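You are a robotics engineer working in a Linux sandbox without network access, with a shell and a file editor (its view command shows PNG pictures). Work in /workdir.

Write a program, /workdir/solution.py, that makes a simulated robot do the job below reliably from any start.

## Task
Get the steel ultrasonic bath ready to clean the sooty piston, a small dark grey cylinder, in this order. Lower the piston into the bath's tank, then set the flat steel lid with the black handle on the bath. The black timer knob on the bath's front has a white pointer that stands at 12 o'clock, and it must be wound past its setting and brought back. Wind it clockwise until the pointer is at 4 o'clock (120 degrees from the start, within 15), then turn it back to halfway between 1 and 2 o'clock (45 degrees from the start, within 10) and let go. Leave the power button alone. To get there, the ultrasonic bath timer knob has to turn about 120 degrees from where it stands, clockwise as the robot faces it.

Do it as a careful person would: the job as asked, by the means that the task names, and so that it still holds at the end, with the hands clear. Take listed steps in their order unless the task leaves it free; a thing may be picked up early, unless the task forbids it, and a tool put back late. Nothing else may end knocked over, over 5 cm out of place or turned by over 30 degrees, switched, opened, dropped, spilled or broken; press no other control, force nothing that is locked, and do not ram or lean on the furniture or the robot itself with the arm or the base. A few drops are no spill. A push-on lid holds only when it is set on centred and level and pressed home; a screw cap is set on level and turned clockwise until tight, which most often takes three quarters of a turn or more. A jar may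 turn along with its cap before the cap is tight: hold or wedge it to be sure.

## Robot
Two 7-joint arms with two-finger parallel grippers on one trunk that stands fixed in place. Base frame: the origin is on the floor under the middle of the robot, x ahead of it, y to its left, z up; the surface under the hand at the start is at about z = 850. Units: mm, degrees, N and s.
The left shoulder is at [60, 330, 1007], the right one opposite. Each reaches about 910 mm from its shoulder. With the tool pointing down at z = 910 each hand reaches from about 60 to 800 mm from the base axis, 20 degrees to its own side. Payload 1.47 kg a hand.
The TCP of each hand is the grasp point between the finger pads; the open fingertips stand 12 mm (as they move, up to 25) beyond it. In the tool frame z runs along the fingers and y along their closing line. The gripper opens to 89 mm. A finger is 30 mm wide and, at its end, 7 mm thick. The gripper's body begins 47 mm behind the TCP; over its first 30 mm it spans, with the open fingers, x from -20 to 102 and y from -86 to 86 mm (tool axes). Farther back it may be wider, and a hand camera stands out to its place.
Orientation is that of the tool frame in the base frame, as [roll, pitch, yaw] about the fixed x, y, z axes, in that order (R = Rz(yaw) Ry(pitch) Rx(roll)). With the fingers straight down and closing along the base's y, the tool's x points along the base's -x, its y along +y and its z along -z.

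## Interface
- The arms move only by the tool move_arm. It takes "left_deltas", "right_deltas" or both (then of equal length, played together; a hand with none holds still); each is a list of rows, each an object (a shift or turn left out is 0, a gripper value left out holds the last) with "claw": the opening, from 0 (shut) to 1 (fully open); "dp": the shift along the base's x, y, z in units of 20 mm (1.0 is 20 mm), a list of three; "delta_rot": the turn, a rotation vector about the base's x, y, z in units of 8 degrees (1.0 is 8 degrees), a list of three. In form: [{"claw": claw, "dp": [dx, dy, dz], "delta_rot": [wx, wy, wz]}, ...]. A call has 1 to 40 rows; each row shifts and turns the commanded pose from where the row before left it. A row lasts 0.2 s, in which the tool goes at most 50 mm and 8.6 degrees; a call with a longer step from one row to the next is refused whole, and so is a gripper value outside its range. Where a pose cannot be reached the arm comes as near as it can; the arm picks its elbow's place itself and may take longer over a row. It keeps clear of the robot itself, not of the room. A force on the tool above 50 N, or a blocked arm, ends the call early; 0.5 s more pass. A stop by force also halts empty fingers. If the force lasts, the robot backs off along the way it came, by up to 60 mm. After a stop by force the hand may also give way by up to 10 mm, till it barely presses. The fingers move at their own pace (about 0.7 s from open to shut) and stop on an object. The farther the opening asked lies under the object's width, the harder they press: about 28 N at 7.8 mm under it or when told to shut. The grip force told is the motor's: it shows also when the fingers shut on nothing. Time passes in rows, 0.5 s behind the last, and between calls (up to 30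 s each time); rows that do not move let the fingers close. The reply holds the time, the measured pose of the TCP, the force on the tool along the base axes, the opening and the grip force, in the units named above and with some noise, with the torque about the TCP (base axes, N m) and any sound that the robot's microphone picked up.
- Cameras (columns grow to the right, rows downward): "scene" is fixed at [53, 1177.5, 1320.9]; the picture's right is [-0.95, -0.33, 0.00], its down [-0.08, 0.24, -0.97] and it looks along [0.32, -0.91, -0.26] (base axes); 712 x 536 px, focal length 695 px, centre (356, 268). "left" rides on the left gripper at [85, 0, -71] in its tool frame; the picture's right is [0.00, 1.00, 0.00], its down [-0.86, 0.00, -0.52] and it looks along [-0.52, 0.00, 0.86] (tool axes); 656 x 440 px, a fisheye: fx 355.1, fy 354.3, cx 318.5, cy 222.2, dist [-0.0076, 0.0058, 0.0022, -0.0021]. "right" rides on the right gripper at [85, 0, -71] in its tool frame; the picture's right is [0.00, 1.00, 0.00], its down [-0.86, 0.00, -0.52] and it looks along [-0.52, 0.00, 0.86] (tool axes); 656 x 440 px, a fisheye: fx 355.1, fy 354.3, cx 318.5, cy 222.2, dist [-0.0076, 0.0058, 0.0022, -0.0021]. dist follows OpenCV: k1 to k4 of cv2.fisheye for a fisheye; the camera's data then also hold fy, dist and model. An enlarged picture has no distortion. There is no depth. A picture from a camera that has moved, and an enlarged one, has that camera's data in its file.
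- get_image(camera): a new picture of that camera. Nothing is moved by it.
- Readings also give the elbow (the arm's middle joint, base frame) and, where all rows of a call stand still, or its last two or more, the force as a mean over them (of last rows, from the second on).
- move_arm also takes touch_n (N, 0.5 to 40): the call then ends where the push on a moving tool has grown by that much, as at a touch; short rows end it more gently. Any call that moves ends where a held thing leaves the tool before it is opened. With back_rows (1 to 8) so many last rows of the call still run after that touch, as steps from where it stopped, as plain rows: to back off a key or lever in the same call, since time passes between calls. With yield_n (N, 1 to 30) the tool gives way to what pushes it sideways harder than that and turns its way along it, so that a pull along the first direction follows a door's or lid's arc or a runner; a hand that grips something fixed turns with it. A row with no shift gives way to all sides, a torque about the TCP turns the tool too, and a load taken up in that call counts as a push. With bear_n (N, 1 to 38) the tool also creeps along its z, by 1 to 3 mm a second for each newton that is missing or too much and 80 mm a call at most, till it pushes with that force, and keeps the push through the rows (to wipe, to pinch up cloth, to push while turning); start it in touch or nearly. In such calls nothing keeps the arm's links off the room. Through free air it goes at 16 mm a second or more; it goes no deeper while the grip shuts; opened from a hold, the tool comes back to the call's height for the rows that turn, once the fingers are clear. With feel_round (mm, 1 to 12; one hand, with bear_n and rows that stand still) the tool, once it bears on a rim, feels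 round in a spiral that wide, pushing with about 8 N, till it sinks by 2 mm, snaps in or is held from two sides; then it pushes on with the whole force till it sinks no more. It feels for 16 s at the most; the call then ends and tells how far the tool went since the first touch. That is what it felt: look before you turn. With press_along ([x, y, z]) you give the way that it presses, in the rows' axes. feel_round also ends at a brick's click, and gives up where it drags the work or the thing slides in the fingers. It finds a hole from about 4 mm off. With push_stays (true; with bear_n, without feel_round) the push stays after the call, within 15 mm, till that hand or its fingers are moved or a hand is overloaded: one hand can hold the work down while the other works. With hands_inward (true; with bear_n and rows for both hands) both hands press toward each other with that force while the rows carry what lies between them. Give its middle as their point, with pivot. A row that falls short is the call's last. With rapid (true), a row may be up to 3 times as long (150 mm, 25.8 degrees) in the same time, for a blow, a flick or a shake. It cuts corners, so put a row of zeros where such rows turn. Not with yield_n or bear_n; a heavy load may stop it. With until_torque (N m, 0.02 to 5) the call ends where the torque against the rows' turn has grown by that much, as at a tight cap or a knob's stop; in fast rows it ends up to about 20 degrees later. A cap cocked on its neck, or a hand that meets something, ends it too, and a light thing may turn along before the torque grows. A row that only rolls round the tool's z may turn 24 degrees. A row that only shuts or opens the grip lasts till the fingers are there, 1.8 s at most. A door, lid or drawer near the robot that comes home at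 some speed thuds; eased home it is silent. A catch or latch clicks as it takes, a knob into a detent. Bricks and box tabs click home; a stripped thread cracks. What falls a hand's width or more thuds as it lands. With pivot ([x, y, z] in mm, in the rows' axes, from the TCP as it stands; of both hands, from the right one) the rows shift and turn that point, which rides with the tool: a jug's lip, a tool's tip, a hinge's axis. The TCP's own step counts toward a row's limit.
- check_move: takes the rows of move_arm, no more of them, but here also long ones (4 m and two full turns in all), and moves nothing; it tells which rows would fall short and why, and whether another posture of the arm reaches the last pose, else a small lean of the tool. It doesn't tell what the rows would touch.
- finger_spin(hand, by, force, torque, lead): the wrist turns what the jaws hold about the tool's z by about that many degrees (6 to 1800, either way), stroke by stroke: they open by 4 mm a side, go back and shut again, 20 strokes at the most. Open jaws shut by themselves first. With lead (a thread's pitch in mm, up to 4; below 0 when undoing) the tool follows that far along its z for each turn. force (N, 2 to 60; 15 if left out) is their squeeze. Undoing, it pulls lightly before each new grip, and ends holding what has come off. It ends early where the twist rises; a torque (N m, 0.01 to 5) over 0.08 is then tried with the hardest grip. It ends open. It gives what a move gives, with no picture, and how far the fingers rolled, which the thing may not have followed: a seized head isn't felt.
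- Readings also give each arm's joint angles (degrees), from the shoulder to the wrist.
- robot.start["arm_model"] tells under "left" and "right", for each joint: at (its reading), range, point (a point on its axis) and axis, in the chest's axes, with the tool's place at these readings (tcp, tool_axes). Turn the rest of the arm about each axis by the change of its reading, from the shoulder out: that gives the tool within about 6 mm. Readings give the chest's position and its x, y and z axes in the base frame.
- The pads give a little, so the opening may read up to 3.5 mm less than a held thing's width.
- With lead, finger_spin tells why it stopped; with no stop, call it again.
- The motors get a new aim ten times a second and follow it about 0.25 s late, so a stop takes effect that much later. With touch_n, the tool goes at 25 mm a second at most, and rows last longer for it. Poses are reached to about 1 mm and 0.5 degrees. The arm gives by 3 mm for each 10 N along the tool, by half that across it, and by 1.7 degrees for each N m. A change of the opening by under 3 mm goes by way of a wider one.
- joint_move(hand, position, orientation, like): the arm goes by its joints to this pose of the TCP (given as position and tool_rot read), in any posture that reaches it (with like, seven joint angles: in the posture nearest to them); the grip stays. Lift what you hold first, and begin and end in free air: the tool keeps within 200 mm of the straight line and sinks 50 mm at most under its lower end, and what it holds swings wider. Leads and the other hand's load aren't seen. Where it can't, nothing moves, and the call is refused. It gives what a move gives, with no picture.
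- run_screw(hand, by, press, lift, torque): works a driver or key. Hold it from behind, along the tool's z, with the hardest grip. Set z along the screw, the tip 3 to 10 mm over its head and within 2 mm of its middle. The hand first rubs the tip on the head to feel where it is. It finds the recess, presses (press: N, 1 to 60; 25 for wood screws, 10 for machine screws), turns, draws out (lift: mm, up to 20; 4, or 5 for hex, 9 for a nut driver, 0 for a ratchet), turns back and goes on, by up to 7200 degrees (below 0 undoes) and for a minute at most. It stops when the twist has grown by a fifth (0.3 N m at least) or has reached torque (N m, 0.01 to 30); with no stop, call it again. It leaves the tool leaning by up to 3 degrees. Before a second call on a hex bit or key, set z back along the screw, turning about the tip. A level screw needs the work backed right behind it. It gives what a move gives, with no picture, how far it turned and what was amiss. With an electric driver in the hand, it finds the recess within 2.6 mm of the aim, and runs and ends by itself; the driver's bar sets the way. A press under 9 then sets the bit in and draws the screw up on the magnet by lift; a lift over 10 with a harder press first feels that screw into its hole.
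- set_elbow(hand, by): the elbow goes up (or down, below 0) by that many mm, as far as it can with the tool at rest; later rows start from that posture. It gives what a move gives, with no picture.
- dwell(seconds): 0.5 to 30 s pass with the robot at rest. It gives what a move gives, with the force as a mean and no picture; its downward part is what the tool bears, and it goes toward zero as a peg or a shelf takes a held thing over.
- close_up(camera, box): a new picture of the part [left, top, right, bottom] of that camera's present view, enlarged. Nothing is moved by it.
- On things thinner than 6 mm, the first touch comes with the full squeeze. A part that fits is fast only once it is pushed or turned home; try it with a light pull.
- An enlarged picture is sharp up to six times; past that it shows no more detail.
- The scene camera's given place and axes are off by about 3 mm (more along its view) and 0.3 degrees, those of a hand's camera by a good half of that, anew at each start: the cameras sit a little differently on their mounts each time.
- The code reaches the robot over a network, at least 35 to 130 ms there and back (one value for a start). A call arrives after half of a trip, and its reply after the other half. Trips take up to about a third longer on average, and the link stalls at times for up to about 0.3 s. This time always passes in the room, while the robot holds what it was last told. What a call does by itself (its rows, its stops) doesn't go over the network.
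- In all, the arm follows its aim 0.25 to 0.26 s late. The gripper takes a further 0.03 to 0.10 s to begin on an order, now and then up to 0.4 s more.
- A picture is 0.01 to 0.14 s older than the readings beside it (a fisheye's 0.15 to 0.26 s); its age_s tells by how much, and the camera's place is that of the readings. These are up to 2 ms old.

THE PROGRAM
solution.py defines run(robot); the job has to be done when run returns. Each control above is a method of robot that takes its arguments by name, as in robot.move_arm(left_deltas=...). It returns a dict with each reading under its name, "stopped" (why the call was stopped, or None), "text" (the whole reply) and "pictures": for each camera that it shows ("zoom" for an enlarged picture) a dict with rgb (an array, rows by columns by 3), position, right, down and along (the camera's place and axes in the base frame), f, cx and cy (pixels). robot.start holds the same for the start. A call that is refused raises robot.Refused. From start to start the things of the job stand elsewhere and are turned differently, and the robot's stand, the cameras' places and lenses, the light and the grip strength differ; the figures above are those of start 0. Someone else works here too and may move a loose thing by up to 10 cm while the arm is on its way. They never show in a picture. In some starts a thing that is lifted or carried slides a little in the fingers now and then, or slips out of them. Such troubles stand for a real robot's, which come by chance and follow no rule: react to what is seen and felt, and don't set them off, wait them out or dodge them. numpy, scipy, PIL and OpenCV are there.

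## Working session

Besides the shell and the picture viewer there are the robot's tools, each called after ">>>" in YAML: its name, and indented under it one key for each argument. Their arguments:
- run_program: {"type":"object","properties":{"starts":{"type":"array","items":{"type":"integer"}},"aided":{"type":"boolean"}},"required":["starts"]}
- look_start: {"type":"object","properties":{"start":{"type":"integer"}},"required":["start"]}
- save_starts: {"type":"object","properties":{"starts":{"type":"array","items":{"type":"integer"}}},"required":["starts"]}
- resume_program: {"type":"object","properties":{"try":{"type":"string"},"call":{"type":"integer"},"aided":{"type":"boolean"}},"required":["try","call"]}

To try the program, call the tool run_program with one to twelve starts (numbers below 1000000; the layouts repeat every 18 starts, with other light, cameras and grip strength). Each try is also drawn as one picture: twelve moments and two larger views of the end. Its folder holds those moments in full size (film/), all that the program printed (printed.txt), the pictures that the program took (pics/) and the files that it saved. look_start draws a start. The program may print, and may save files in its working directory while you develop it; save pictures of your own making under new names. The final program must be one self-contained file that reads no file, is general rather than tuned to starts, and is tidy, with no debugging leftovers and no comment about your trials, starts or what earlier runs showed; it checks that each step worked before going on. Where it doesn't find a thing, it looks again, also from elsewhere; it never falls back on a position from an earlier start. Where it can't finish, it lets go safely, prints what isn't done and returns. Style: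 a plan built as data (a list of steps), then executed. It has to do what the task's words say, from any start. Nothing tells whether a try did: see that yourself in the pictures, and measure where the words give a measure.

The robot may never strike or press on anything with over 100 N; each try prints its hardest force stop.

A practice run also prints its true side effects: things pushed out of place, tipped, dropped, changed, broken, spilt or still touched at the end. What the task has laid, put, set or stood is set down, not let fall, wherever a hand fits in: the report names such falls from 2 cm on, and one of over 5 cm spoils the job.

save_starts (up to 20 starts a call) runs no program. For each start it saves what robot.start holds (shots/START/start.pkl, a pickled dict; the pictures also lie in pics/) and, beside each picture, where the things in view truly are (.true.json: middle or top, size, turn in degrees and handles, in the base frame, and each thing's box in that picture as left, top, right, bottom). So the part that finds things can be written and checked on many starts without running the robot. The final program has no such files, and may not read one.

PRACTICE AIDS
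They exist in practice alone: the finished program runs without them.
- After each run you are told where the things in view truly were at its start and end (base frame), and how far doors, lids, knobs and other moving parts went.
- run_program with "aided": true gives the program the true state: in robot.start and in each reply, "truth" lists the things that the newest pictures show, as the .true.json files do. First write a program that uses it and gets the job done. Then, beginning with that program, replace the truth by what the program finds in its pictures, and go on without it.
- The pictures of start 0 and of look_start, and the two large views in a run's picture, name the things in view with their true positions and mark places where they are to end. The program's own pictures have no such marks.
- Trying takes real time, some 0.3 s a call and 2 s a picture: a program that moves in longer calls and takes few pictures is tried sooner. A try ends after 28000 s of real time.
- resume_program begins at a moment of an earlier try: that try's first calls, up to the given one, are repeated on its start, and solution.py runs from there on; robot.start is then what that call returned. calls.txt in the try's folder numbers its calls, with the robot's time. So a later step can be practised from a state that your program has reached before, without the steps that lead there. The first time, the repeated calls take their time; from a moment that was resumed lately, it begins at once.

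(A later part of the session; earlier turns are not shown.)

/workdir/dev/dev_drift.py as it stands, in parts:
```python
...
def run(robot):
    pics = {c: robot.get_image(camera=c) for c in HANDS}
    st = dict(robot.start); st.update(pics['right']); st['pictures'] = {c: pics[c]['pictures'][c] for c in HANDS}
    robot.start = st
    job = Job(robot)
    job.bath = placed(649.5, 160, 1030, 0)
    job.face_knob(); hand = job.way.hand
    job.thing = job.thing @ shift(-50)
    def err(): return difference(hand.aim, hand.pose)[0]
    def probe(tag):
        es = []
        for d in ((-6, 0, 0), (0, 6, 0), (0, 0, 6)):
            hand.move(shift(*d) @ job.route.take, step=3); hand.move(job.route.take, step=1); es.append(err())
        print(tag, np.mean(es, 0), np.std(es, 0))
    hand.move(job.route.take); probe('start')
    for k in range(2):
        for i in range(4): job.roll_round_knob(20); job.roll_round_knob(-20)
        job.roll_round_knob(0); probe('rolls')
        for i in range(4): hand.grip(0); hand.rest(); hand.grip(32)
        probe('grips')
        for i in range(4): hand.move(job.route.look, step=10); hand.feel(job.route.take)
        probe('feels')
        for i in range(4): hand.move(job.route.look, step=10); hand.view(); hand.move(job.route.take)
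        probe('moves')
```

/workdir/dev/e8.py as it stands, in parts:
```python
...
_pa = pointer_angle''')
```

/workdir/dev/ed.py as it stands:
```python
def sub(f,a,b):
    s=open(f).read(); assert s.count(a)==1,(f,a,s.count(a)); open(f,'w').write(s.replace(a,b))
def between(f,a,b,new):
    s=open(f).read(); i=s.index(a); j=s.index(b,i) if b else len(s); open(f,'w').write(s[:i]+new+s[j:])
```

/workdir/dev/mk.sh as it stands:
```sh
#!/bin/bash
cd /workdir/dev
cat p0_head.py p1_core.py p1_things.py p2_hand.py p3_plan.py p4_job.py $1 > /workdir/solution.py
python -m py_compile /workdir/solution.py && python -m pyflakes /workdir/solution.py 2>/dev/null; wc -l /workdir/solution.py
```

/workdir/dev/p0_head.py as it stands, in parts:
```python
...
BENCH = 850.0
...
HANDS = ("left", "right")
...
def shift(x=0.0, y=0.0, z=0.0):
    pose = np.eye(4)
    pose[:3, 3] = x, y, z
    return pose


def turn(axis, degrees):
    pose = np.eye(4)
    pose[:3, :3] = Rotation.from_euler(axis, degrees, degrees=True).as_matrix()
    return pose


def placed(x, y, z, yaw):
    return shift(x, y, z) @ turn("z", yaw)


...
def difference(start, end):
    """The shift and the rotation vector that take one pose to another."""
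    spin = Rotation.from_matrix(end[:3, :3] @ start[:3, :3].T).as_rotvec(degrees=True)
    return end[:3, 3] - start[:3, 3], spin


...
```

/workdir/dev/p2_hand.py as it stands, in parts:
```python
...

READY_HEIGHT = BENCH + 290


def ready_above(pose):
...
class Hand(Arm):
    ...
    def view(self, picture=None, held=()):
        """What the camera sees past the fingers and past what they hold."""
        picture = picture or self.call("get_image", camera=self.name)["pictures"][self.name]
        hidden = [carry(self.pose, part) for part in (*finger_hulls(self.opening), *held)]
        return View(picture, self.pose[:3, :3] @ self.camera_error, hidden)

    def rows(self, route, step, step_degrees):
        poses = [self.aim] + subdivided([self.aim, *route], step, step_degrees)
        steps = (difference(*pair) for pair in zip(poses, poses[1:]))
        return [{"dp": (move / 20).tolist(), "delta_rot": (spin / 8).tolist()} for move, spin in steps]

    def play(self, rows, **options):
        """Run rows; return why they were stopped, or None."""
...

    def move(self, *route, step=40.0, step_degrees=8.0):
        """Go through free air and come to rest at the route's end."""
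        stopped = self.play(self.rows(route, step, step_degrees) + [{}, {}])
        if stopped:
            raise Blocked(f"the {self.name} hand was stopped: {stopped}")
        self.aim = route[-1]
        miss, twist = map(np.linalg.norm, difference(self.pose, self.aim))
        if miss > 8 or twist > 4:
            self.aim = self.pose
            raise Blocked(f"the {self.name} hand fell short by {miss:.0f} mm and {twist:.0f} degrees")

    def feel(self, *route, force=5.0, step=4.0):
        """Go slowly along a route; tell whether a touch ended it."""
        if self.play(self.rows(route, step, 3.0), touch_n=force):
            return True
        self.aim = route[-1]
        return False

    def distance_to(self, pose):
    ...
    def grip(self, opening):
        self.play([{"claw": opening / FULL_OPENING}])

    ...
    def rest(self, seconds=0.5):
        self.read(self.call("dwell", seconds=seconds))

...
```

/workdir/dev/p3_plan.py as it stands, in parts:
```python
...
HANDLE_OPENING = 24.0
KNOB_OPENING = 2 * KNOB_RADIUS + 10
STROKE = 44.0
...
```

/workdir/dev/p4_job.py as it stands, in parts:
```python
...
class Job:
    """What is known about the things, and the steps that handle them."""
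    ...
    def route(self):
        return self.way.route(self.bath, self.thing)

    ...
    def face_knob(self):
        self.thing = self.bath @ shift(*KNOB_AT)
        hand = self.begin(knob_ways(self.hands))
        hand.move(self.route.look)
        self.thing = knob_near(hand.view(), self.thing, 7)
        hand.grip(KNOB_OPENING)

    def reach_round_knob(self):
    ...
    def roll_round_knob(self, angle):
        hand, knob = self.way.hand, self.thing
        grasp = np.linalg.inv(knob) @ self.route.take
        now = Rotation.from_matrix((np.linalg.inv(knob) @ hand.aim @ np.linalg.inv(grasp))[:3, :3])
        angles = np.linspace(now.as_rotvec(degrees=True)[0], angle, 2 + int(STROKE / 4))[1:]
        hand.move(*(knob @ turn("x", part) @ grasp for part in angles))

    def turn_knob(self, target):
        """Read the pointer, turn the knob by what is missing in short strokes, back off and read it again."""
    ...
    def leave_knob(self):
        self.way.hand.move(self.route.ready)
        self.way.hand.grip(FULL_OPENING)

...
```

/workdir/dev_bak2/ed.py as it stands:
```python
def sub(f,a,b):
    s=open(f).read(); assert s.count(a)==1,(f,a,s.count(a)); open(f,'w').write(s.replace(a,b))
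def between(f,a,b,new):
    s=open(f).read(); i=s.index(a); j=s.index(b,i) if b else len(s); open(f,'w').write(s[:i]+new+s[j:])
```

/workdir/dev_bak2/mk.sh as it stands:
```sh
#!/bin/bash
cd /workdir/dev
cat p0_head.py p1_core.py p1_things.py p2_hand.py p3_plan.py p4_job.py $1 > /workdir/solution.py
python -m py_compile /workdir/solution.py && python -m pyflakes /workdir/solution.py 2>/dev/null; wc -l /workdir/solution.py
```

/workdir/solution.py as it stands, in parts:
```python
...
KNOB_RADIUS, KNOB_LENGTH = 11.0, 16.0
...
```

```bash
cd /workdir/dev; python - <<'EOF'
from ed import *
sub('p2_hand.py','''        """Go slowly along a route; tell whether a touch ended it."""
        if self.play(self.rows(route, step, 3.0), touch_n=force):
            return True
        self.aim = route[-1]
        return False
''','''        """Go slowly along a route; tell whether a touch ended it. Later rows start from where the hand stands."""
        stopped = self.play(self.rows(route, step, 3.0), touch_n=force)
        self.aim = self.pose
        return bool(stopped)
''')
sub('dev_drift.py','''    for k in range(2):
        for i in range(4): job.roll_round_knob(20); job.roll_round_knob(-20)
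        job.roll_round_knob(0); probe('rolls')
        for i in range(4): hand.grip(0); hand.rest(); hand.grip(32)
        probe('grips')
        for i in range(4): hand.move(job.route.look, step=10); hand.feel(job.route.take)
        probe('feels')
        for i in range(4): hand.move(job.route.look, step=10); hand.view(); hand.move(job.route.take)
        probe('moves')
''','''    for k in range(3):
        for i in range(4): hand.move(job.route.look, step=10); hand.feel(job.route.take)
        probe('feels')
    job.thing = job.thing @ shift(50)
    hand.move(job.route.look, step=10)
    for t in (120, 45, 55, 45, 35, 45, 120, 45, 53, 45):
        job.reach_round_knob(); e = difference(job.route.take, hand.pose)[0]; hand.move(job.route.look, step=10)
        job.turn_knob(t); print(t, 'entry', e, 'look', err(), _A); _A.clear()
_A = []; _pa = pointer_angle
def pointer_angle(v, k):
    _A.append(round(_pa(v, k), 1)); return _A[-1]
''')
EOF
./mk.sh dev_drift.py
```

```text
1329 /workdir/solution.py
```

>>> resume_program:
  try: "018_start54011"
  call: 44

```text
start 54011: the program ran to its end; ended at 548 s after 222 calls; force stops 0; side effects: none; picture: runs/022_start54011/film.png
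truly, at the start (base frame, mm): sooty piston middle [260.0, -69.0, 873.0], turned -81.0 degrees; bath lid middle [375.0, 405.0, 866.0], turned 108.0 degrees; ultrasonic bath middle [650.0, 160.0, 940.0], turned -90.0 degrees; ultrasonic bath timer knob middle [553.0, 126.0, 882.0], turned to 0.0 degrees (shut 0.0, open 270.0); degreaser bottle trigger middle [640.0, 9.0, 1030.0], turned to -0.0 degrees (shut 0.0, open 20.0); new spark plug middle [510.0, -30.0, 894.0], turned -90.0 degrees; brass jet block middle [350.0, -180.0, 858.0], turned -90.0 degrees; new air filter middle [500.0, -200.0, 877.0], turned -86.0 degrees; spark plug stand middle [510.0, -30.0, 861.0], turned -90.0 degrees; degreaser bottle middle [650.0, -20.0, 962.0], turned -70.0 degrees; measuring jug middle [650.0, -220.0, 922.0], turned -70.0 degrees
truly, at the end (base frame, mm): bath lid middle [650.0, 158.0, 1046.0], turned 90.0 degrees; ultrasonic bath middle [649.0, 160.0, 940.0], turned -90.0 degrees; ultrasonic bath timer knob middle [553.0, 126.0, 882.0], turned to 44.0 degrees (shut 0.0, open 270.0); ultrasonic bath power button middle [559.0, 65.0, 876.0], slid to -0.0 (shut 0.0, open 2.0); new spark plug middle [510.0, -30.0, 894.0], turned -90.0 degrees; spark plug stand middle [510.0, -30.0, 861.0], turned -90.0 degrees; degreaser bottle middle [650.0, -20.0, 962.0], turned -70.0 degrees; degreaser bottle trigger middle [640.0, 9.0, 1030.0], turned to -0.0 degrees (shut 0.0, open 20.0); spindle nut middle [648.0, 316.0, 859.0], turned 170.0 degrees; new air filter middle [500.0, -200.0, 877.0], turned -86.0 degrees; wheel spindle middle [644.0, 410.0, 859.0], turned -88.0 degrees; brass jet block middle [350.0, -180.0, 858.0], turned -90.0 degrees; spare sprocket middle [350.0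, -650.0, 852.0], turned -90.0 degrees; sponge middle [350.0, -500.0, 866.0]; measuring jug middle [650.0, -220.0, 922.0], turned -70.0 degrees; ultrasonic bath cord middle [854.0, 26.0, 886.0]
truly, parts that move: ultrasonic bath timer knob turns from 0 (shut) to 270 (open) degrees: 0 at the start, 0 to 120.8 on the way, 44 at the end; degreaser bottle trigger turns from 0 (shut) to 20 (open) degrees: -0 at the start, -0 to -0 on the way, -0 at the end; ultrasonic bath power button slides from 0 (shut) to 2 (open) mm: -0 at the start, -0 to -0 on the way, -0 at the end; bottom third small-parts cabinet drawer slides from 0 (shut) to 125 (open) mm: 0 at the start, 0 to 0 on the way, 0 at the end; bottom right small-parts cabinet drawer slides from 0 (shut) to 125 (open) mm: 0 at the start, 0 to 0 on the way, 0 at the end; bottom second small-parts cabinet drawer slides from 0 (shut) to 125 (open) mm: 0 at the start, 0 to 0 on the way, 0 at the end; kitchen scale tare button slides from 0 (shut) to 2 (open) mm: -0 at the start, -0 to -0 on the way, -0 at the end
start [-0.5  0.3 -0.1] [0.1 0.1 0.5]
feels [0.5 0.5 0.4] [0.4 0.3 0.8]
feels [-1.2  0.2  0.1] [0.2 0.2 0.2]
feels [-0.   1.  -0.2] [0.4 0.1 0.1]
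120 entry [-0.7  0.3  0.5] look [-1.2  1.4  0.3] [0.3, 121.2]
45 entry [ 1.   1.2 -0.1] look [-2.1 -1.  -0.3] [122.6, 40.3, 43.6]
55 entry [ 1.3 -1.1  0.9] look [ 0.3  2.9 -1.6] [45.1, 55.8]
45 entry [-0.4  3.6 -0.4] look [ 2.4 -0.2  0.1] [56.0, 44.1]
35 entry [ 1.6 -0.1  0.1] look [-1.  -1.7 -0.5] [42.0, 34.7]
45 entry [-0.7 -1.1  1.7] look [ 1.6 -0.9 -1.7] [34.4, 46.8]
120 entry [-1.5 -1.8 -0.4] look [-0.5  1.5  0.1] [47.0, 117.0]
45 entry [-0.5  1.   0.9] look [-0.6  0.  -0.2] [116.0, 55.7, 43.4]
53 entry [ 0.4  0.1 -0.1] look [ 1.8  0.3 -1.6] [44.4, 53.7]
45 entry [ 1.2 -0.1 -1.5] look [-0.5 -1.3 -0.1] [52.7, 43.3]
```

```bash
cd /workdir/dev; python - <<'EOF'
from ed import *
sub('p2_hand.py','''        """Go slowly along a route; tell whether a touch ended it. Later rows start from where the hand stands."""
        stopped = self.play(self.rows(route, step, 3.0), touch_n=force)
        self.aim = self.pose
        return bool(stopped)
''','''        """Go slowly along a route; tell whether a touch ended it."""
        if self.play(self.rows(route, step, 3.0), touch_n=force):
            return True
        self.arrive(route[-1])
        return False
''')
sub('p2_hand.py','''        self.aim = route[-1]
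        miss, twist = map(np.linalg.norm, difference(self.pose, self.aim))
''','''        self.arrive(route[-1])
        miss, twist = map(np.linalg.norm, difference(self.pose, route[-1]))
''')
sub('p2_hand.py','''    def move(self, *route, step=40.0''','''    def arrive(self, goal):
        """Put a part of each miss down to the commanded pose, so that no error builds up over many calls."""
        self.aim = shift(*(self.pose - goal)[:3, 3] * CORRECTED) @ goal

    def move(self, *route, step=40.0''')
sub('p2_hand.py','''READY_HEIGHT = BENCH + 290
''','''READY_HEIGHT = BENCH + 290
CORRECTED = 0.3
''')
EOF
cat > dev_drift.py <<'EOF'

# ================= DEV drift
np.set_printoptions(precision=1, suppress=True, linewidth=200)
_A = []; _pa = pointer_angle; _E = []; _R = [0]
def pointer_angle(v, k):
    _A.append(round(_pa(v, k), 1)); return _A[-1]
_roll = Job.roll_round_knob
def _r(self, angle):
    _roll(self, angle); h = self.way.hand
    goal = self.thing @ turn('x', angle) @ np.linalg.inv(self.thing) @ self.route.take
    if h.opening > 26: _E.append(difference(goal, h.pose)[0])
Job.roll_round_knob = _r
def run(robot):
    global CORRECTED
    pics = {c: robot.get_image(camera=c) for c in HANDS}
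    st = dict(robot.start); st.update(pics['right']); st['pictures'] = {c: pics[c]['pictures'][c] for c in HANDS}
    robot.start = st
    job = Job(robot)
    job.bath = placed(*BATH0)
    for CORRECTED in (0.3, 0.0):
        job.face_knob(); hand = job.way.hand; out = []
        for t in (120, 45, 55, 45, 35, 45, 120, 45, 53, 45):
            try: job.turn_knob(t)
            except Trouble as e: print(e)
            out.append((t, _A[1:])); _A.clear()
        E = np.array(_E); _E.clear()
        print(CORRECTED, hand.name, job.way.kind, out, 'n', len(E), 'rms', np.sqrt((E ** 2).mean(0)), 'mean', E.mean(0), 'max', np.abs(E).max(0), 'last', E[-6:].mean(0))
        job.leave_knob()
BATH0 = (649.5, -140, 1030, 0)
EOF
./mk.sh dev_drift.py; grep -n joint_move /workdir/runs/018_start54006/calls.txt | tr '\n' ' '
```

```text
1335 /workdir/solution.py
1:1 14.8 s joint_move 3:3 24.3 s joint_move 23:23 72.0 s joint_move 45:45 120.1 s joint_move 47:47 127.3 s joint_move 109:109 251.1 s joint_move 
```

>>> resume_program:
  try: "018_start54006"
  call: 44

```text
start 54006: the program ran to its end; ended at 828 s after 359 calls; force stops 0; side effects: none; picture: runs/023_start54006/film.png
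truly, at the start (base frame, mm): sooty piston middle [315.0, -278.0, 873.0], turned 21.0 degrees; bath lid middle [389.0, 208.0, 866.0], turned 98.0 degrees; ultrasonic bath middle [650.0, -140.0, 940.0], turned -90.0 degrees; ultrasonic bath timer knob middle [553.0, -174.0, 882.0], turned to 0.0 degrees (shut 0.0, open 270.0); degreaser bottle trigger middle [640.0, -291.0, 1030.0], turned to -0.0 degrees (shut 0.0, open 20.0); new spark plug middle [510.0, -330.0, 894.0], turned -90.0 degrees
truly, at the end (base frame, mm): bath lid middle [652.0, -140.0, 1046.0], turned 90.0 degrees; ultrasonic bath middle [649.0, -141.0, 940.0], turned -90.0 degrees; ultrasonic bath timer knob middle [553.0, -175.0, 882.0], turned to 44.1 degrees (shut 0.0, open 270.0); degreaser bottle trigger middle [640.0, -291.0, 1030.0], turned to -0.0 degrees (shut 0.0, open 20.0); ultrasonic bath power button middle [559.0, -236.0, 876.0], slid to -0.0 (shut 0.0, open 2.0); new spark plug middle [510.0, -330.0, 894.0], turned -90.0 degrees; spark plug stand middle [510.0, -330.0, 861.0], turned -90.0 degrees; degreaser bottle middle [650.0, -320.0, 962.0], turned -70.0 degrees; brass jet block middle [350.0, -480.0, 858.0], turned -90.0 degrees; sponge middle [350.0, -800.0, 866.0]; new air filter middle [500.0, -500.0, 877.0], turned -86.0 degrees; open grease tin middle [510.0, -640.0, 868.0], turned -90.0 degrees
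truly, parts that move: ultrasonic bath timer knob turns from 0 (shut) to 270 (open) degrees: 0 at the start, 0 to 125.1 on the way, 44.1 at the end; degreaser bottle trigger turns from 0 (shut) to 20 (open) degrees: -0 at the start, -0 to -0 on the way, -0 at the end; vice jaw slides from 0 (shut) to 80 (open) mm: 0 at the start, 0 to 0 on the way, 0 at the end; vice screw bar turns from 0 (shut) to 200 (open) degrees: 0 at the start, 0 to 0 on the way, 0 at the end; ultrasonic bath power button slides from 0 (shut) to 2 (open) mm: -0 at the start, -0 to -0 on the way, -0 at the end; bottom third small-parts cabinet drawer slides from 0 (shut) to 125 (open) mm: 0 at the start, 0 to 0 on the way, 0 at the end; bottom second small-parts cabinet drawer slides from 0 (shut) to 125 (open) mm: 0 at the start, 0 to 0 on the way, 0 at the end; bottom right small-parts cabinet drawer slides from 0 (shut) to 125 (open) mm: 0 at the start, 0 to 0 on the way, 0 at the end
0.3 left ('knob', 45) [(120, [115.5, 118.5]), (45, [54.0, 37.7, 43.8]), (55, [55.1]), (45, [40.3, 41.6]), (35, [32.7]), (45, [42.2]), (120, [121.0]), (45, [40.7, 41.3]), (53, [51.0]), (45, [41.0, 45.3])] n 37 rms [0.7 1.1 0.7] mean [-0.1 -0.7  0.2] max [1.7 3.1 1.8] last [-0.2 -0.3  0. ]
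the pointer stayed 22 degrees from its mark
the fingers met something before they were round the knob
0.0 left ('knob', 45) [(120, [117.7]), (45, [44.7]), (55, [53.8]), (45, [34.2, 44.8]), (35, [29.7, 29.7, 12.6]), (45, []), (120, [124.4, 120.2]), (45, [52.3, 44.4]), (53, [52.7]), (45, [45.1])] n 33 rms [2.  2.  0.8] mean [ 1.1 -0.7  0.2] max [4.  4.7 1.7] last [ 1.1  0.1 -0.7]
```

```bash
cd /workdir/dev; python - <<'EOF'
from ed import *
sub('p2_hand.py','''READY_HEIGHT = BENCH + 290
CORRECTED = 0.3
''','''READY_HEIGHT = BENCH + 290
''')
sub('p2_hand.py','''        self.aim = shift(*(self.pose - goal)[:3, 3] * CORRECTED) @ goal
''','''        self.aim = shift(*0.3 * (self.pose - goal)[:3, 3]) @ goal
''')
sub('p3_plan.py','KNOB_OPENING = 2 * KNOB_RADIUS + 10','KNOB_OPENING = 2 * KNOB_RADIUS + 12')
EOF
./mk.sh; cd ..; diff dev_bak2/solution_v1.py solution.py; cp solution.py dev_bak2/solution_v2.py; cp dev/p*.py dev_bak2/
```

```text
1305 /workdir/solution.py
693a694,697
>     def arrive(self, goal):
>         """Put a part of each miss down to the commanded pose, so that no error builds up over many calls."""
>         self.aim = shift(*0.3 * (self.pose - goal)[:3, 3]) @ goal
> 
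699,700c703,704
<         self.aim = route[-1]
<         miss, twist = map(np.linalg.norm, difference(self.pose, self.aim))
---
>         self.arrive(route[-1])
>         miss, twist = map(np.linalg.norm, difference(self.pose, route[-1]))
709c713
<         self.aim = route[-1]
---
>         self.arrive(route[-1])
782c786
< KNOB_OPENING = 2 * KNOB_RADIUS + 10
---
> KNOB_OPENING = 2 * KNOB_RADIUS + 12
```

>>> run_program:
  starts: [72000,72001,72002,72003,72004,72005,72006,72007,72008]

```text
start 72000: the program ran to its end; ended at 237 s after 136 calls; force stops 0; side effects: piston is still touched; picture: runs/024_start72000/film.png
truly, at the start (base frame, mm): sooty piston middle [229.0, 7.0, 873.0], turned 47.0 degrees; bath top [650.0, 160.0, 910.0], turned -90.0 degrees; bath lid middle [325.0, 492.0, 866.0], turned -105.0 degrees; ultrasonic bath middle [650.0, 160.0, 940.0], turned -90.0 degrees; ultrasonic bath timer knob middle [553.0, 126.0, 882.0], turned to 0.0 degrees (shut 0.0, open 270.0); degreaser bottle trigger middle [640.0, 9.0, 1030.0], turned to -0.0 degrees (shut 0.0, open 20.0); new spark plug middle [510.0, -30.0, 894.0], turned -90.0 degrees; degreaser bottle middle [650.0, -20.0, 962.0], turned -70.0 degrees; spark plug stand middle [510.0, -30.0, 861.0], turned -90.0 degrees; new air filter middle [500.0, -200.0, 877.0], turned -86.0 degrees; measuring jug middle [650.0, -220.0, 922.0], turned -70.0 degrees; brass jet block middle [350.0, -180.0, 858.0], turned -90.0 degrees
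truly, at the end (base frame, mm): sooty piston middle [63.0, 4.0, 763.0], turned 75.0 degrees; bath top [650.0, 160.0, 910.0], turned -90.0 degrees; bath lid middle [325.0, 492.0, 866.0], turned -105.0 degrees; ultrasonic bath middle [650.0, 160.0, 940.0], turned -90.0 degrees; ultrasonic bath timer knob middle [553.0, 126.0, 882.0], turned to 0.0 degrees (shut 0.0, open 270.0); spare sprocket middle [350.0, -650.0, 852.0], turned -90.0 degrees; sponge middle [350.0, -500.0, 866.0]; wheel spindle middle [644.0, 410.0, 859.0], turned -88.0 degrees; oil can middle [560.0, 680.0, 943.0], turned -80.0 degrees; spindle nut middle [648.0, 316.0, 859.0], turned 170.0 degrees; vice jaw middle [240.0, 730.0, 920.0], slid to 0.0 (shut 0.0, open 80.0)
truly, parts that move: ultrasonic bath timer knob turns from 0 (shut) to 270 (open) degrees: 0 at the start, 0 to 0 on the way, 0 at the end; degreaser bottle trigger turns from 0 (shut) to 20 (open) degrees: -0 at the start, -0 to -0 on the way, -0 at the end; ultrasonic bath power button slides from 0 (shut) to 2 (open) mm: -0 at the start, -0 to -0 on the way, -0 at the end; bottom third small-parts cabinet drawer slides from 0 (shut) to 125 (open) mm: 0 at the start, 0 to 0 on the way, 0 at the end; bottom second small-parts cabinet drawer slides from 0 (shut) to 125 (open) mm: 0 at the start, 0 to 0 on the way, 0 at the end; bottom right small-parts cabinet drawer slides from 0 (shut) to 125 (open) mm: 0 at the start, 0 to 0 on the way, 0 at the end; vice jaw slides from 0 (shut) to 80 (open) mm: 0 at the start, 0 to 0 on the way, 0 at the end; vice screw bar turns from 0 (shut) to 200 (open) degrees: 0 at the start, 0 to 0 on the way, 0 at the end
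Could not pick up the piston: it slipped out of the left hand.
Could not lower the piston into the tank: it slipped out of the left hand.
Could not see the piston in the tank: the piston is not to be seen in the tank.
Could not pick up the piston: the piston is not where it was seen.
Could not pick up the piston: the piston is not where it was seen.
Could not pick up the piston: neither hand has a way to it.
Could not pick up the piston: the piston is not where it was seen.
Not done: find the piston; get the piston clear of the bath; pick up the piston; lower the piston into the tank; look into the tank; see the piston in the tank; find the lid; pick up the lid; set the lid on the bath; see the lid square on the bath; face the timer knob; wind the knob to 4 o'clock; turn the knob back to its setting; take the hand away.

start 72001: the program ran to its end; ended at 254 s after 131 calls; force stops 0; side effects: none; picture: runs/024_start72001/film.png
truly, at the start (base frame, mm): sooty piston middle [279.0, -201.0, 873.0], turned 35.0 degrees; bath lid middle [330.0, 341.0, 866.0], turned -171.0 degrees; ultrasonic bath middle [650.0, 160.0, 940.0], turned -90.0 degrees; ultrasonic bath timer knob middle [553.0, 126.0, 882.0], turned to 0.0 degrees (shut 0.0, open 270.0); degreaser bottle trigger middle [640.0, 9.0, 1030.0], turned to -0.0 degrees (shut 0.0, open 20.0); new spark plug middle [510.0, -30.0, 894.0], turned -90.0 degrees; spark plug stand middle [510.0, -30.0, 861.0], turned -90.0 degrees; brass jet block middle [350.0, -180.0, 858.0], turned -90.0 degrees; degreaser bottle middle [650.0, -20.0, 962.0], turned -70.0 degrees; new air filter middle [500.0, -200.0, 877.0], turned -86.0 degrees; measuring jug middle [650.0, -220.0, 922.0],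 turned -70.0 degrees
truly, at the end (base frame, mm): bath lid middle [650.0, 160.0, 1046.0], turned -90.0 degrees; ultrasonic bath middle [649.0, 160.0, 940.0], turned -90.0 degrees; ultrasonic bath timer knob middle [553.0, 126.0, 882.0], turned to 42.1 degrees (shut 0.0, open 270.0); degreaser bottle trigger middle [640.0, 9.0, 1030.0], turned to -0.0 degrees (shut 0.0, open 20.0); ultrasonic bath power button middle [559.0, 65.0, 876.0], slid to -0.0 (shut 0.0, open 2.0); new spark plug middle [510.0, -30.0, 894.0], turned -90.0 degrees; spark plug stand middle [510.0, -30.0, 861.0], turned -90.0 degrees; degreaser bottle middle [650.0, -20.0, 962.0], turned -70.0 degrees; spare sprocket middle [350.0, -650.0, 852.0], turned -90.0 degrees; sponge middle [350.0, -500.0, 866.0]; new air filter middle [500.0, -200.0, 877.0], turned -86.0 degrees; brass jet block middle [350.0, -180.0, 858.0], turned -90.0 degrees
truly, parts that move: ultrasonic bath timer knob turns from 0 (shut) to 270 (open) degrees: 0 at the start, 0 to 120.2 on the way, 42.1 at the end; degreaser bottle trigger turns from 0 (shut) to 20 (open) degrees: -0 at the start, -0 to -0 on the way, -0 at the end; ultrasonic bath power button slides from 0 (shut) to 2 (open) mm: -0 at the start, -0 to -0 on the way, -0 at the end; vice jaw slides from 0 (shut) to 80 (open) mm: 0 at the start, 0 to 0 on the way, 0 at the end; bottom third small-parts cabinet drawer slides from 0 (shut) to 125 (open) mm: 0 at the start, 0 to 0 on the way, 0 at the end; bottom second small-parts cabinet drawer slides from 0 (shut) to 125 (open) mm: 0 at the start, 0 to 0 on the way, 0 at the end; bottom right small-parts cabinet drawer slides from 0 (shut) to 125 (open) mm: 0 at the start, 0 to 0 on the way, 0 at the end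; kitchen scale tare button slides from 0 (shut) to 2 (open) mm: -0 at the start, -0 to -0 on the way, -0 at the end
Could not pick up the piston: the piston is not where it was seen.
Could not set the lid on the bath: it slipped out of the left hand.
Could not see the lid square on the bath: the lid is off by 402 mm and 82 degrees.
Done: the piston is in the tank, the lid is on and the timer is set.

start 72002: the program ran to its end; ended at 199 s after 95 calls; force stops 0; side effects: none; picture: runs/024_start72002/film.png
truly, at the start (base frame, mm): sooty piston middle [260.0, -27.0, 873.0], turned 154.0 degrees; bath lid middle [315.0, 439.0, 866.0], turned 51.0 degrees; ultrasonic bath middle [650.0, 160.0, 940.0], turned -90.0 degrees; ultrasonic bath timer knob middle [553.0, 126.0, 882.0], turned to 0.0 degrees (shut 0.0, open 270.0); degreaser bottle trigger middle [640.0, 9.0, 1030.0], turned to -0.0 degrees (shut 0.0, open 20.0); new spark plug middle [510.0, -30.0, 894.0], turned -90.0 degrees; spark plug stand middle [510.0, -30.0, 861.0], turned -90.0 degrees; brass jet block middle [350.0, -180.0, 858.0], turned -90.0 degrees; new air filter middle [500.0, -200.0, 877.0], turned -86.0 degrees; degreaser bottle middle [650.0, -20.0, 962.0], turned -70.0 degrees; measuring jug middle [650.0, -220.0, 922.0], turned -70.0 degrees
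truly, at the end (base frame, mm): bath lid middle [649.0, 158.0, 1046.0], turned 90.0 degrees; ultrasonic bath middle [649.0, 160.0, 940.0], turned -90.0 degrees; ultrasonic bath timer knob middle [553.0, 126.0, 882.0], turned to 46.1 degrees (shut 0.0, open 270.0); degreaser bottle trigger middle [640.0, 9.0, 1030.0], turned to -0.0 degrees (shut 0.0, open 20.0); ultrasonic bath power button middle [559.0, 65.0, 876.0], slid to -0.0 (shut 0.0, open 2.0); new spark plug middle [510.0, -30.0, 894.0], turned -90.0 degrees; spark plug stand middle [510.0, -30.0, 861.0], turned -90.0 degrees; degreaser bottle middle [650.0, -20.0, 962.0], turned -70.0 degrees; spare sprocket middle [350.0, -650.0, 852.0], turned -90.0 degrees; sponge middle [350.0, -500.0, 866.0]; new air filter middle [500.0, -200.0, 877.0], turned -86.0 degrees
truly, parts that move: ultrasonic bath timer knob turns from 0 (shut) to 270 (open) degrees: 0 at the start, 0 to 119.9 on the way, 46.1 at the end; degreaser bottle trigger turns from 0 (shut) to 20 (open) degrees: -0 at the start, -0 to -0 on the way, -0 at the end; ultrasonic bath power button slides from 0 (shut) to 2 (open) mm: -0 at the start, -0 to -0 on the way, -0 at the end; bottom third small-parts cabinet drawer slides from 0 (shut) to 125 (open) mm: 0 at the start, 0 to 0 on the way, 0 at the end; bottom second small-parts cabinet drawer slides from 0 (shut) to 125 (open) mm: 0 at the start, 0 to 0 on the way, 0 at the end; bottom right small-parts cabinet drawer slides from 0 (shut) to 125 (open) mm: 0 at the start, 0 to 0 on the way, 0 at the end; kitchen scale tare button slides from 0 (shut) to 2 (open) mm: -0 at the start, -0 to -0 on the way, -0 at the end; vice jaw slides from 0 (shut) to 80 (open) mm: 0 at the start, 0 to 0 on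 the way, 0 at the end
Done: the piston is in the tank, the lid is on and the timer is set.

start 72003: the program ran to its end; ended at 221 s after 110 calls; force stops 0; side effects: none; picture: runs/024_start72003/film.png
truly, at the start (base frame, mm): sooty piston middle [529.0, -73.0, 873.0], turned 54.0 degrees; bath lid middle [560.0, 333.0, 866.0], turned 19.0 degrees; ultrasonic bath middle [750.0, 60.0, 940.0], turned -90.0 degrees; ultrasonic bath timer knob middle [653.0, 26.0, 882.0], turned to 0.0 degrees (shut 0.0, open 270.0); brass jet block middle [450.0, -280.0, 858.0], turned -90.0 degrees; degreaser bottle trigger middle [739.0, -91.0, 1030.0], turned to -0.0 degrees (shut 0.0, open 20.0); new spark plug middle [610.0, -130.0, 894.0], turned -90.0 degrees
truly, at the end (base frame, mm): bath lid middle [750.0, 57.0, 1046.0], turned 90.0 degrees; ultrasonic bath middle [749.0, 59.0, 940.0], turned -90.0 degrees; ultrasonic bath timer knob middle [653.0, 26.0, 882.0], turned to 45.2 degrees (shut 0.0, open 270.0); degreaser bottle trigger middle [739.0, -91.0, 1030.0], turned to -0.0 degrees (shut 0.0, open 20.0); ultrasonic bath power button middle [659.0, -35.0, 876.0], slid to -0.0 (shut 0.0, open 2.0); new spark plug middle [610.0, -130.0, 894.0], turned -90.0 degrees; spark plug stand middle [610.0, -130.0, 861.0], turned -90.0 degrees; degreaser bottle middle [750.0, -120.0, 962.0], turned -70.0 degrees; sponge middle [450.0, -600.0, 866.0]; spindle nut middle [748.0, 216.0, 859.0], turned 170.0 degrees; brass jet block middle [450.0, -280.0, 858.0], turned -90.0 degrees; new air filter middle [600.0, -300.0, 877.0], turned -86.0 degrees; spare sprocket middle [450.0, -750.0, 852.0], turned -90.0 degrees
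truly, parts that move: ultrasonic bath timer knob turns from 0 (shut) to 270 (open) degrees: 0 at the start, 0 to 120.8 on the way, 45.2 at the end; degreaser bottle trigger turns from 0 (shut) to 20 (open) degrees: -0 at the start, -0 to -0 on the way, -0 at the end; ultrasonic bath power button slides from 0 (shut) to 2 (open) mm: -0 at the start, -0 to -0 on the way, -0 at the end; kitchen scale tare button slides from 0 (shut) to 2 (open) mm: -0 at the start, -0 to -0 on the way, -0 at the end; bottom third small-parts cabinet drawer slides from 0 (shut) to 125 (open) mm: 0 at the start, 0 to 0 on the way, 0 at the end; bottom second small-parts cabinet drawer slides from 0 (shut) to 125 (open) mm: 0 at the start, 0 to 0 on the way, 0 at the end; bottom right small-parts cabinet drawer slides from 0 (shut) to 125 (open) mm: 0 at the start, 0 to 0 on the way, 0 at the end; vice jaw slides from 0 (shut) to 80 (open) mm: 0 at the start, 0 to 0 on the way, 0 at the end
Could not pick up the piston: the piston is not where it was seen.
Done: the piston is in the tank, the lid is on and the timer is set.

start 72004: the program ran to its end; ended at 197 s after 97 calls; force stops 0; side effects: none; picture: runs/024_start72004/film.png
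truly, at the start (base frame, mm): sooty piston middle [544.0, -146.0, 873.0], turned 86.0 degrees; bath lid middle [476.0, 157.0, 866.0], turned -12.0 degrees; ultrasonic bath middle [749.0, -40.0, 940.0], turned -90.0 degrees; ultrasonic bath timer knob middle [653.0, -74.0, 882.0], turned to 0.0 degrees (shut 0.0, open 270.0)
truly, at the end (base frame, mm): bath lid middle [751.0, -39.0, 1046.0], turned -89.0 degrees; ultrasonic bath middle [749.0, -41.0, 940.0], turned -90.0 degrees; ultrasonic bath timer knob middle [653.0, -74.0, 882.0], turned to 45.3 degrees (shut 0.0, open 270.0); degreaser bottle trigger middle [739.0, -191.0, 1030.0], turned to -0.0 degrees (shut 0.0, open 20.0); ultrasonic bath power button middle [659.0, -135.0, 876.0], slid to -0.0 (shut 0.0, open 2.0); new spark plug middle [610.0, -230.0, 894.0], turned -90.0 degrees; spark plug stand middle [610.0, -230.0, 861.0], turned -90.0 degrees; degreaser bottle middle [750.0, -220.0, 962.0], turned -70.0 degrees; sponge middle [450.0, -700.0, 866.0]; new air filter middle [600.0, -400.0, 877.0], turned -86.0 degrees; brass jet block middle [450.0, -380.0, 858.0], turned -90.0 degrees
truly, parts that move: ultrasonic bath timer knob turns from 0 (shut) to 270 (open) degrees: 0 at the start, 0 to 120.2 on the way, 45.3 at the end; vice jaw slides from 0 (shut) to 80 (open) mm: 0 at the start, 0 to 0 on the way, 0 at the end; vice screw bar turns from 0 (shut) to 200 (open) degrees: 0 at the start, 0 to 0 on the way, 0 at the end; degreaser bottle trigger turns from 0 (shut) to 20 (open) degrees: -0 at the start, -0 to -0 on the way, -0 at the end; ultrasonic bath power button slides from 0 (shut) to 2 (open) mm: -0 at the start, -0 to -0 on the way, -0 at the end; kitchen scale tare button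 slides from 0 (shut) to 2 (open) mm: -0 at the start, -0 to -0 on the way, -0 at the end; bottom third small-parts cabinet drawer slides from 0 (shut) to 125 (open) mm: 0 at the start, 0 to 0 on the way, 0 at the end; bottom second small-parts cabinet drawer slides from 0 (shut) to 125 (open) mm: 0 at the start, 0 to 0 on the way, 0 at the end
Done: the piston is in the tank, the lid is on and the timer is set.

start 72005: the program ran to its end; ended at 231 s after 110 calls; force stops 0; side effects: none; picture: runs/024_start72005/film.png
truly, at the start (base frame, mm): sooty piston middle [463.0, -141.0, 873.0], turned -74.0 degrees; bath lid middle [429.0, 639.0, 866.0], turned -94.0 degrees; ultrasonic bath middle [700.0, 310.0, 940.0], turned -90.0 degrees; ultrasonic bath timer knob middle [603.0, 276.0, 882.0], turned to 0.0 degrees (shut 0.0, open 270.0); degreaser bottle trigger middle [690.0, 159.0, 1030.0], turned to -0.0 degrees (shut 0.0, open 20.0); new air filter middle [550.0, -50.0, 877.0], turned -86.0 degrees; new spark plug middle [560.0, 120.0, 894.0], turned -90.0 degrees; brass jet block middle [400.0, -30.0, 858.0], turned -90.0 degrees; measuring jug middle [700.0, -70.0, 922.0], turned -70.0 degrees; degreaser bottle middle [700.0, 130.0, 962.0], turned -70.0 degrees; spark plug stand middle [560.0, 120.0, 861.0], turned -90.0 degrees; open grease tin middle [560.0, -190.0, 868.0], turned -90.0 degrees
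truly, at the end (base frame, mm): bath lid middle [703.0, 310.0, 1046.0], turned -90.0 degrees; ultrasonic bath middle [699.0, 310.0, 940.0], turned -90.0 degrees; ultrasonic bath timer knob middle [603.0, 276.0, 882.0], turned to 45.1 degrees (shut 0.0, open 270.0); degreaser bottle trigger middle [690.0, 159.0, 1030.0], turned to -0.0 degrees (shut 0.0, open 20.0); ultrasonic bath power button middle [609.0, 215.0, 876.0], slid to -0.0 (shut 0.0, open 2.0); new spark plug middle [560.0, 120.0, 894.0], turned -90.0 degrees; spark plug stand middle [560.0, 120.0, 861.0], turned -90.0 degrees; degreaser bottle middle [700.0, 130.0, 962.0], turned -70.0 degrees; old spark plug middle [423.0, -864.0, 969.0], turned -84.0 degrees; spare sprocket middle [400.0, -500.0, 852.0], turned -90.0 degrees; spindle nut middle [698.0, 466.0, 859.0], turned 170.0 degrees; new air filter middle [550.0, -50.0, 877.0], turned -86.0 degrees; brass jet block middle [400.0, -30.0, 858.0], turned -90.0 degrees; rusty footrest bar middle [382.0, -873.0, 859.0], turned -90.0 degrees
truly, parts that move: ultrasonic bath timer knob turns from 0 (shut) to 270 (open) degrees: 0 at the start, 0 to 119.9 on the way, 45.1 at the end; degreaser bottle trigger turns from 0 (shut) to 20 (open) degrees: -0 at the start, -0 to -0 on the way, -0 at the end; kitchen scale tare button slides from 0 (shut) to 2 (open) mm: -0 at the start, -0 to -0 on the way, -0 at the end; ultrasonic bath power button slides from 0 (shut) to 2 (open) mm: -0 at the start, -0 to -0 on the way, -0 at the end; bottom third small-parts cabinet drawer slides from 0 (shut) to 125 (open) mm: 0 at the start, 0 to 0 on the way, 0 at the end; bottom second small-parts cabinet drawer slides from 0 (shut) to 125 (open) mm: 0 at the start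, 0 to 0 on the way, 0 at the end; bottom right small-parts cabinet drawer slides from 0 (shut) to 125 (open) mm: 0 at the start, 0 to 0 on the way, 0 at the end; third third small-parts cabinet drawer slides from 0 (shut) to 125 (open) mm: 0 at the start, 0 to 0 on the way, 0 at the end
Could not pick up the lid: the lid is not under the fingers.
Done: the piston is in the tank, the lid is on and the timer is set.

start 72006: the program ran to its end; ended at 236 s after 111 calls; force stops 0; side effects: none; picture: runs/024_start72006/film.png
truly, at the start (base frame, mm): sooty piston middle [315.0, -278.0, 873.0], turned 21.0 degrees; bath lid middle [389.0, 208.0, 866.0], turned 98.0 degrees; ultrasonic bath middle [649.0, -140.0, 940.0], turned -90.0 degrees; ultrasonic bath timer knob middle [553.0, -174.0, 882.0], turned to 0.0 degrees (shut 0.0, open 270.0); degreaser bottle trigger middle [639.0, -291.0, 1030.0], turned to -0.0 degrees (shut 0.0, open 20.0)
truly, at the end (base frame, mm): bath lid middle [647.0, -144.0, 1046.0], turned 90.0 degrees; ultrasonic bath middle [649.0, -141.0, 940.0], turned -90.0 degrees; ultrasonic bath timer knob middle [553.0, -174.0, 882.0], turned to 45.2 degrees (shut 0.0, open 270.0); degreaser bottle trigger middle [639.0, -291.0, 1030.0], turned to -0.0 degrees (shut 0.0, open 20.0); ultrasonic bath power button middle [559.0, -235.0, 876.0], slid to -0.0 (shut 0.0, open 2.0); new spark plug middle [510.0, -330.0, 894.0], turned -90.0 degrees; spark plug stand middle [510.0, -330.0, 861.0], turned -90.0 degrees; degreaser bottle middle [650.0, -320.0, 962.0], turned -70.0 degrees; brass jet block middle [350.0, -480.0, 858.0], turned -90.0 degrees; sponge middle [350.0, -800.0, 866.0]; new air filter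 middle [500.0, -500.0, 877.0], turned -86.0 degrees; open grease tin middle [510.0, -640.0, 868.0], turned -90.0 degrees
truly, parts that move: ultrasonic bath timer knob turns from 0 (shut) to 270 (open) degrees: 0 at the start, 0 to 121.9 on the way, 45.2 at the end; degreaser bottle trigger turns from 0 (shut) to 20 (open) degrees: -0 at the start, -0 to -0 on the way, -0 at the end; vice jaw slides from 0 (shut) to 80 (open) mm: 0 at the start, 0 to 0 on the way, 0 at the end; vice screw bar turns from 0 (shut) to 200 (open) degrees: 0 at the start, 0 to 0 on the way, 0 at the end; ultrasonic bath power button slides from 0 (shut) to 2 (open) mm: -0 at the start, -0 to -0 on the way, -0 at the end; bottom third small-parts cabinet drawer slides from 0 (shut) to 125 (open) mm: 0 at the start, 0 to 0 on the way, 0 at the end; bottom second small-parts cabinet drawer slides from 0 (shut) to 125 (open) mm: 0 at the start, 0 to 0 on the way, 0 at the end; bottom right small-parts cabinet drawer slides from 0 (shut) to 125 (open) mm: 0 at the start, 0 to 0 on the way, 0 at the end
Could not pick up the piston: the fingers met something beside the piston.
Done: the piston is in the tank, the lid is on and the timer is set.

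start 72007: the program ran to its end; ended at 255 s after 122 calls; force stops 0; side effects: none; picture: runs/024_start72007/film.png
truly, at the start (base frame, mm): sooty piston middle [369.0, -203.0, 873.0], turned 88.0 degrees; bath lid middle [375.0, 594.0, 866.0], turned -155.0 degrees; ultrasonic bath middle [700.0, 210.0, 940.0], turned -90.0 degrees; ultrasonic bath timer knob middle [603.0, 176.0, 882.0], turned to 0.0 degrees (shut 0.0, open 270.0); brass jet block middle [400.0, -130.0, 858.0], turned -90.0 degrees
truly, at the end (base frame, mm): bath lid middle [703.0, 211.0, 1046.0], turned -90.0 degrees; ultrasonic bath middle [699.0, 209.0, 940.0], turned -90.0 degrees; ultrasonic bath timer knob middle [603.0, 176.0, 882.0], turned to 44.6 degrees (shut 0.0, open 270.0); degreaser bottle trigger middle [690.0, 59.0, 1030.0], turned to -0.0 degrees (shut 0.0, open 20.0); ultrasonic bath power button middle [609.0, 115.0, 876.0], slid to -0.0 (shut 0.0, open 2.0); new spark plug middle [560.0, 20.0, 894.0], turned -90.0 degrees; spark plug stand middle [560.0, 20.0, 861.0], turned -90.0 degrees; degreaser bottle middle [700.0, 30.0, 962.0], turned -70.0 degrees; spare sprocket middle [400.0, -600.0, 852.0], turned -90.0 degrees; sponge middle [400.0, -450.0, 866.0]; brass jet block middle [400.0, -130.0, 858.0], turned -90.0 degrees; new air filter middle [550.0, -150.0, 877.0], turned -86.0 degrees
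truly, parts that move: ultrasonic bath timer knob turns from 0 (shut) to 270 (open) degrees: 0 at the start, 0 to 119.3 on the way, 44.6 at the end; degreaser bottle trigger turns from 0 (shut) to 20 (open) degrees: -0 at the start, -0 to -0 on the way, -0 at the end; ultrasonic bath power button slides from 0 (shut) to 2 (open) mm: -0 at the start, -0 to -0 on the way, -0 at the end; vice screw bar turns from 0 (shut) to 200 (open) degrees: 0 at the start, 0 to 0 on the way, 0 at the end; vice jaw slides from 0 (shut) to 80 (open) mm: 0 at the start, 0 to 0 on the way, 0 at the end; bottom third small-parts cabinet drawer slides from 0 (shut) to 125 (open) mm: 0 at the start, 0 to 0 on the way, 0 at the end; bottom second small-parts cabinet drawer slides from 0 (shut) to 125 (open) mm: 0 at the start, 0 to 0 on the way, 0 at the end; bottom right small-parts cabinet drawer slides from 0 (shut) to 125 (open) mm: 0 at the start, 0 to 0 on the way, 0 at the end
Could not pick up the piston: it slipped out of the left hand.
Done: the piston is in the tank, the lid is on and the timer is set.

start 72008: the program ran to its end; ended at 197 s after 97 calls; force stops 0; side effects: none; picture: runs/024_start72008/film.png
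truly, at the start (base frame, mm): sooty piston middle [248.0, -206.0, 873.0], turned -92.0 degrees; bath top [650.0, -140.0, 910.0], turned -90.0 degrees; bath lid middle [308.0, 113.0, 866.0], turned 98.0 degrees; ultrasonic bath middle [650.0, -140.0, 940.0], turned -90.0 degrees; ultrasonic bath timer knob middle [553.0, -174.0, 882.0], turned to 0.0 degrees (shut 0.0, open 270.0); degreaser bottle trigger middle [640.0, -291.0, 1030.0], turned to -0.0 degrees (shut 0.0, open 20.0); new spark plug middle [510.0, -330.0, 894.0], turned -90.0 degrees
truly, at the end (base frame, mm): bath lid middle [650.0, -139.0, 1046.0], turned 89.0 degrees; ultrasonic bath middle [649.0, -140.0, 940.0], turned -90.0 degrees; ultrasonic bath timer knob middle [553.0, -174.0, 882.0], turned to 42.5 degrees (shut 0.0, open 270.0); degreaser bottle trigger middle [640.0, -291.0, 1030.0], turned to -0.0 degrees (shut 0.0, open 20.0); ultrasonic bath power button middle [559.0, -235.0, 876.0], slid to -0.0 (shut 0.0, open 2.0); new spark plug middle [510.0, -330.0, 894.0], turned -90.0 degrees; spark plug stand middle [510.0, -330.0, 861.0], turned -90.0 degrees; degreaser bottle middle [650.0, -320.0, 962.0], turned -70.0 degrees; brass jet block middle [350.0, -480.0, 858.0], turned -90.0 degrees; sponge middle [350.0, -800.0, 866.0]; new air filter middle [500.0, -500.0, 877.0], turned -86.0 degrees; open grease tin middle [510.0, -640.0, 868.0], turned -90.0 degrees
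truly, parts that move: ultrasonic bath timer knob turns from 0 (shut) to 270 (open) degrees: 0 at the start, 0 to 120 on the way, 42.5 at the end; degreaser bottle trigger turns from 0 (shut) to 20 (open) degrees: -0 at the start, -0 to -0 on the way, -0 at the end; vice jaw slides from 0 (shut) to 80 (open) mm: 0 at the start, 0 to 0 on the way, 0 at the end; vice screw bar turns from 0 (shut) to 200 (open) degrees: 0 at the start, 0 to 0 on the way, 0 at the end; ultrasonic bath power button slides from 0 (shut) to 2 (open) mm: -0 at the start, -0 to -0 on the way, -0 at the end; bottom third small-parts cabinet drawer slides from 0 (shut) to 125 (open) mm: 0 at the start, 0 to 0 on the way, 0 at the end; bottom right small-parts cabinet drawer slides from 0 (shut) to 125 (open) mm: 0 at the start, 0 to 0 on the way, 0 at the end; kitchen scale tare button slides from 0 (shut) to 2 (open) mm: -0 at the start, -0 to -0 on the way, -0 at the end
Done: the piston is in the tank, the lid is on and the timer is set.
```

```bash
cd /workdir; cat > dev/t_pics.py <<'EOF'
import glob, json, sys, numpy as np, cv2
from PIL import Image
tiles=[]
for spec in sys.argv[1:]:
    r,a,b=spec.split(':')
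    items=[j for j in sorted(glob.glob(f'/workdir/runs/{r}/pics/*.png')) if '/000_' not in j][int(a):int(b)]
    for j in items:
        im=cv2.resize(np.array(Image.open(j).convert('RGB')),(328,220),interpolation=cv2.INTER_AREA)
        im=(255*(im/255.)**0.75).astype(np.uint8)
        cv2.putText(im,r[-5:]+' '+j.split('/')[-1][:5],(4,16),0,0.5,(255,255,0),2); tiles.append(im)
while len(tiles)%4: tiles.append(np.zeros_like(tiles[0]))
Image.fromarray(np.vstack([np.hstack(tiles[i:i+4]) for i in range(0,len(tiles),4)])).save('/tmp/p.png')
EOF
python dev/t_pics.py 024_start72000:0:12 024_start72006:0:4; sed -n 1,50p runs/024_start72000/calls.txt | awk '{printf "%s:%s:%s  ", $1,$2,$4} END {print ""}'
```

```text
1:9.6:joint_move  2:12.8:move_arm  3:16.2:joint_move  4:16.3:check_move  5:18.1:move_arm  6:18.2:get_image  7:19.2:move_arm  8:20.6:move_arm  9:22.8:move_arm  10:22.9:get_image  11:24.7:move_arm  12:25.7:dwell  13:27.7:move_arm  14:28.8:dwell  15:30.0:move_arm  16:31.9:move_arm  17:33.1:move_arm  18:34.2:joint_move  19:35.2:dwell  20:35.3:get_image  21:40.4:joint_move  22:40.7:check_move  23:42.5:move_arm  24:42.6:get_image  25:43.6:move_arm  26:45.0:move_arm  27:47.2:move_arm  28:47.3:get_image  29:49.1:move_arm  30:50.1:dwell  31:52.5:move_arm  32:54.8:move_arm  33:55.8:dwell  34:57.0:move_arm  35:58.6:move_arm  36:59.6:move_arm  37:62.0:move_arm  38:62.1:get_image  39:63.9:move_arm  40:66.1:dwell  41:66.9:move_arm  42:67.7:move_arm  43:69.1:joint_move  44:70.2:dwell  45:70.3:get_image  46:76.8:joint_move  47:76.9:check_move  48:78.7:move_arm  49:78.8:get_image  50:80.0:dwell  
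```

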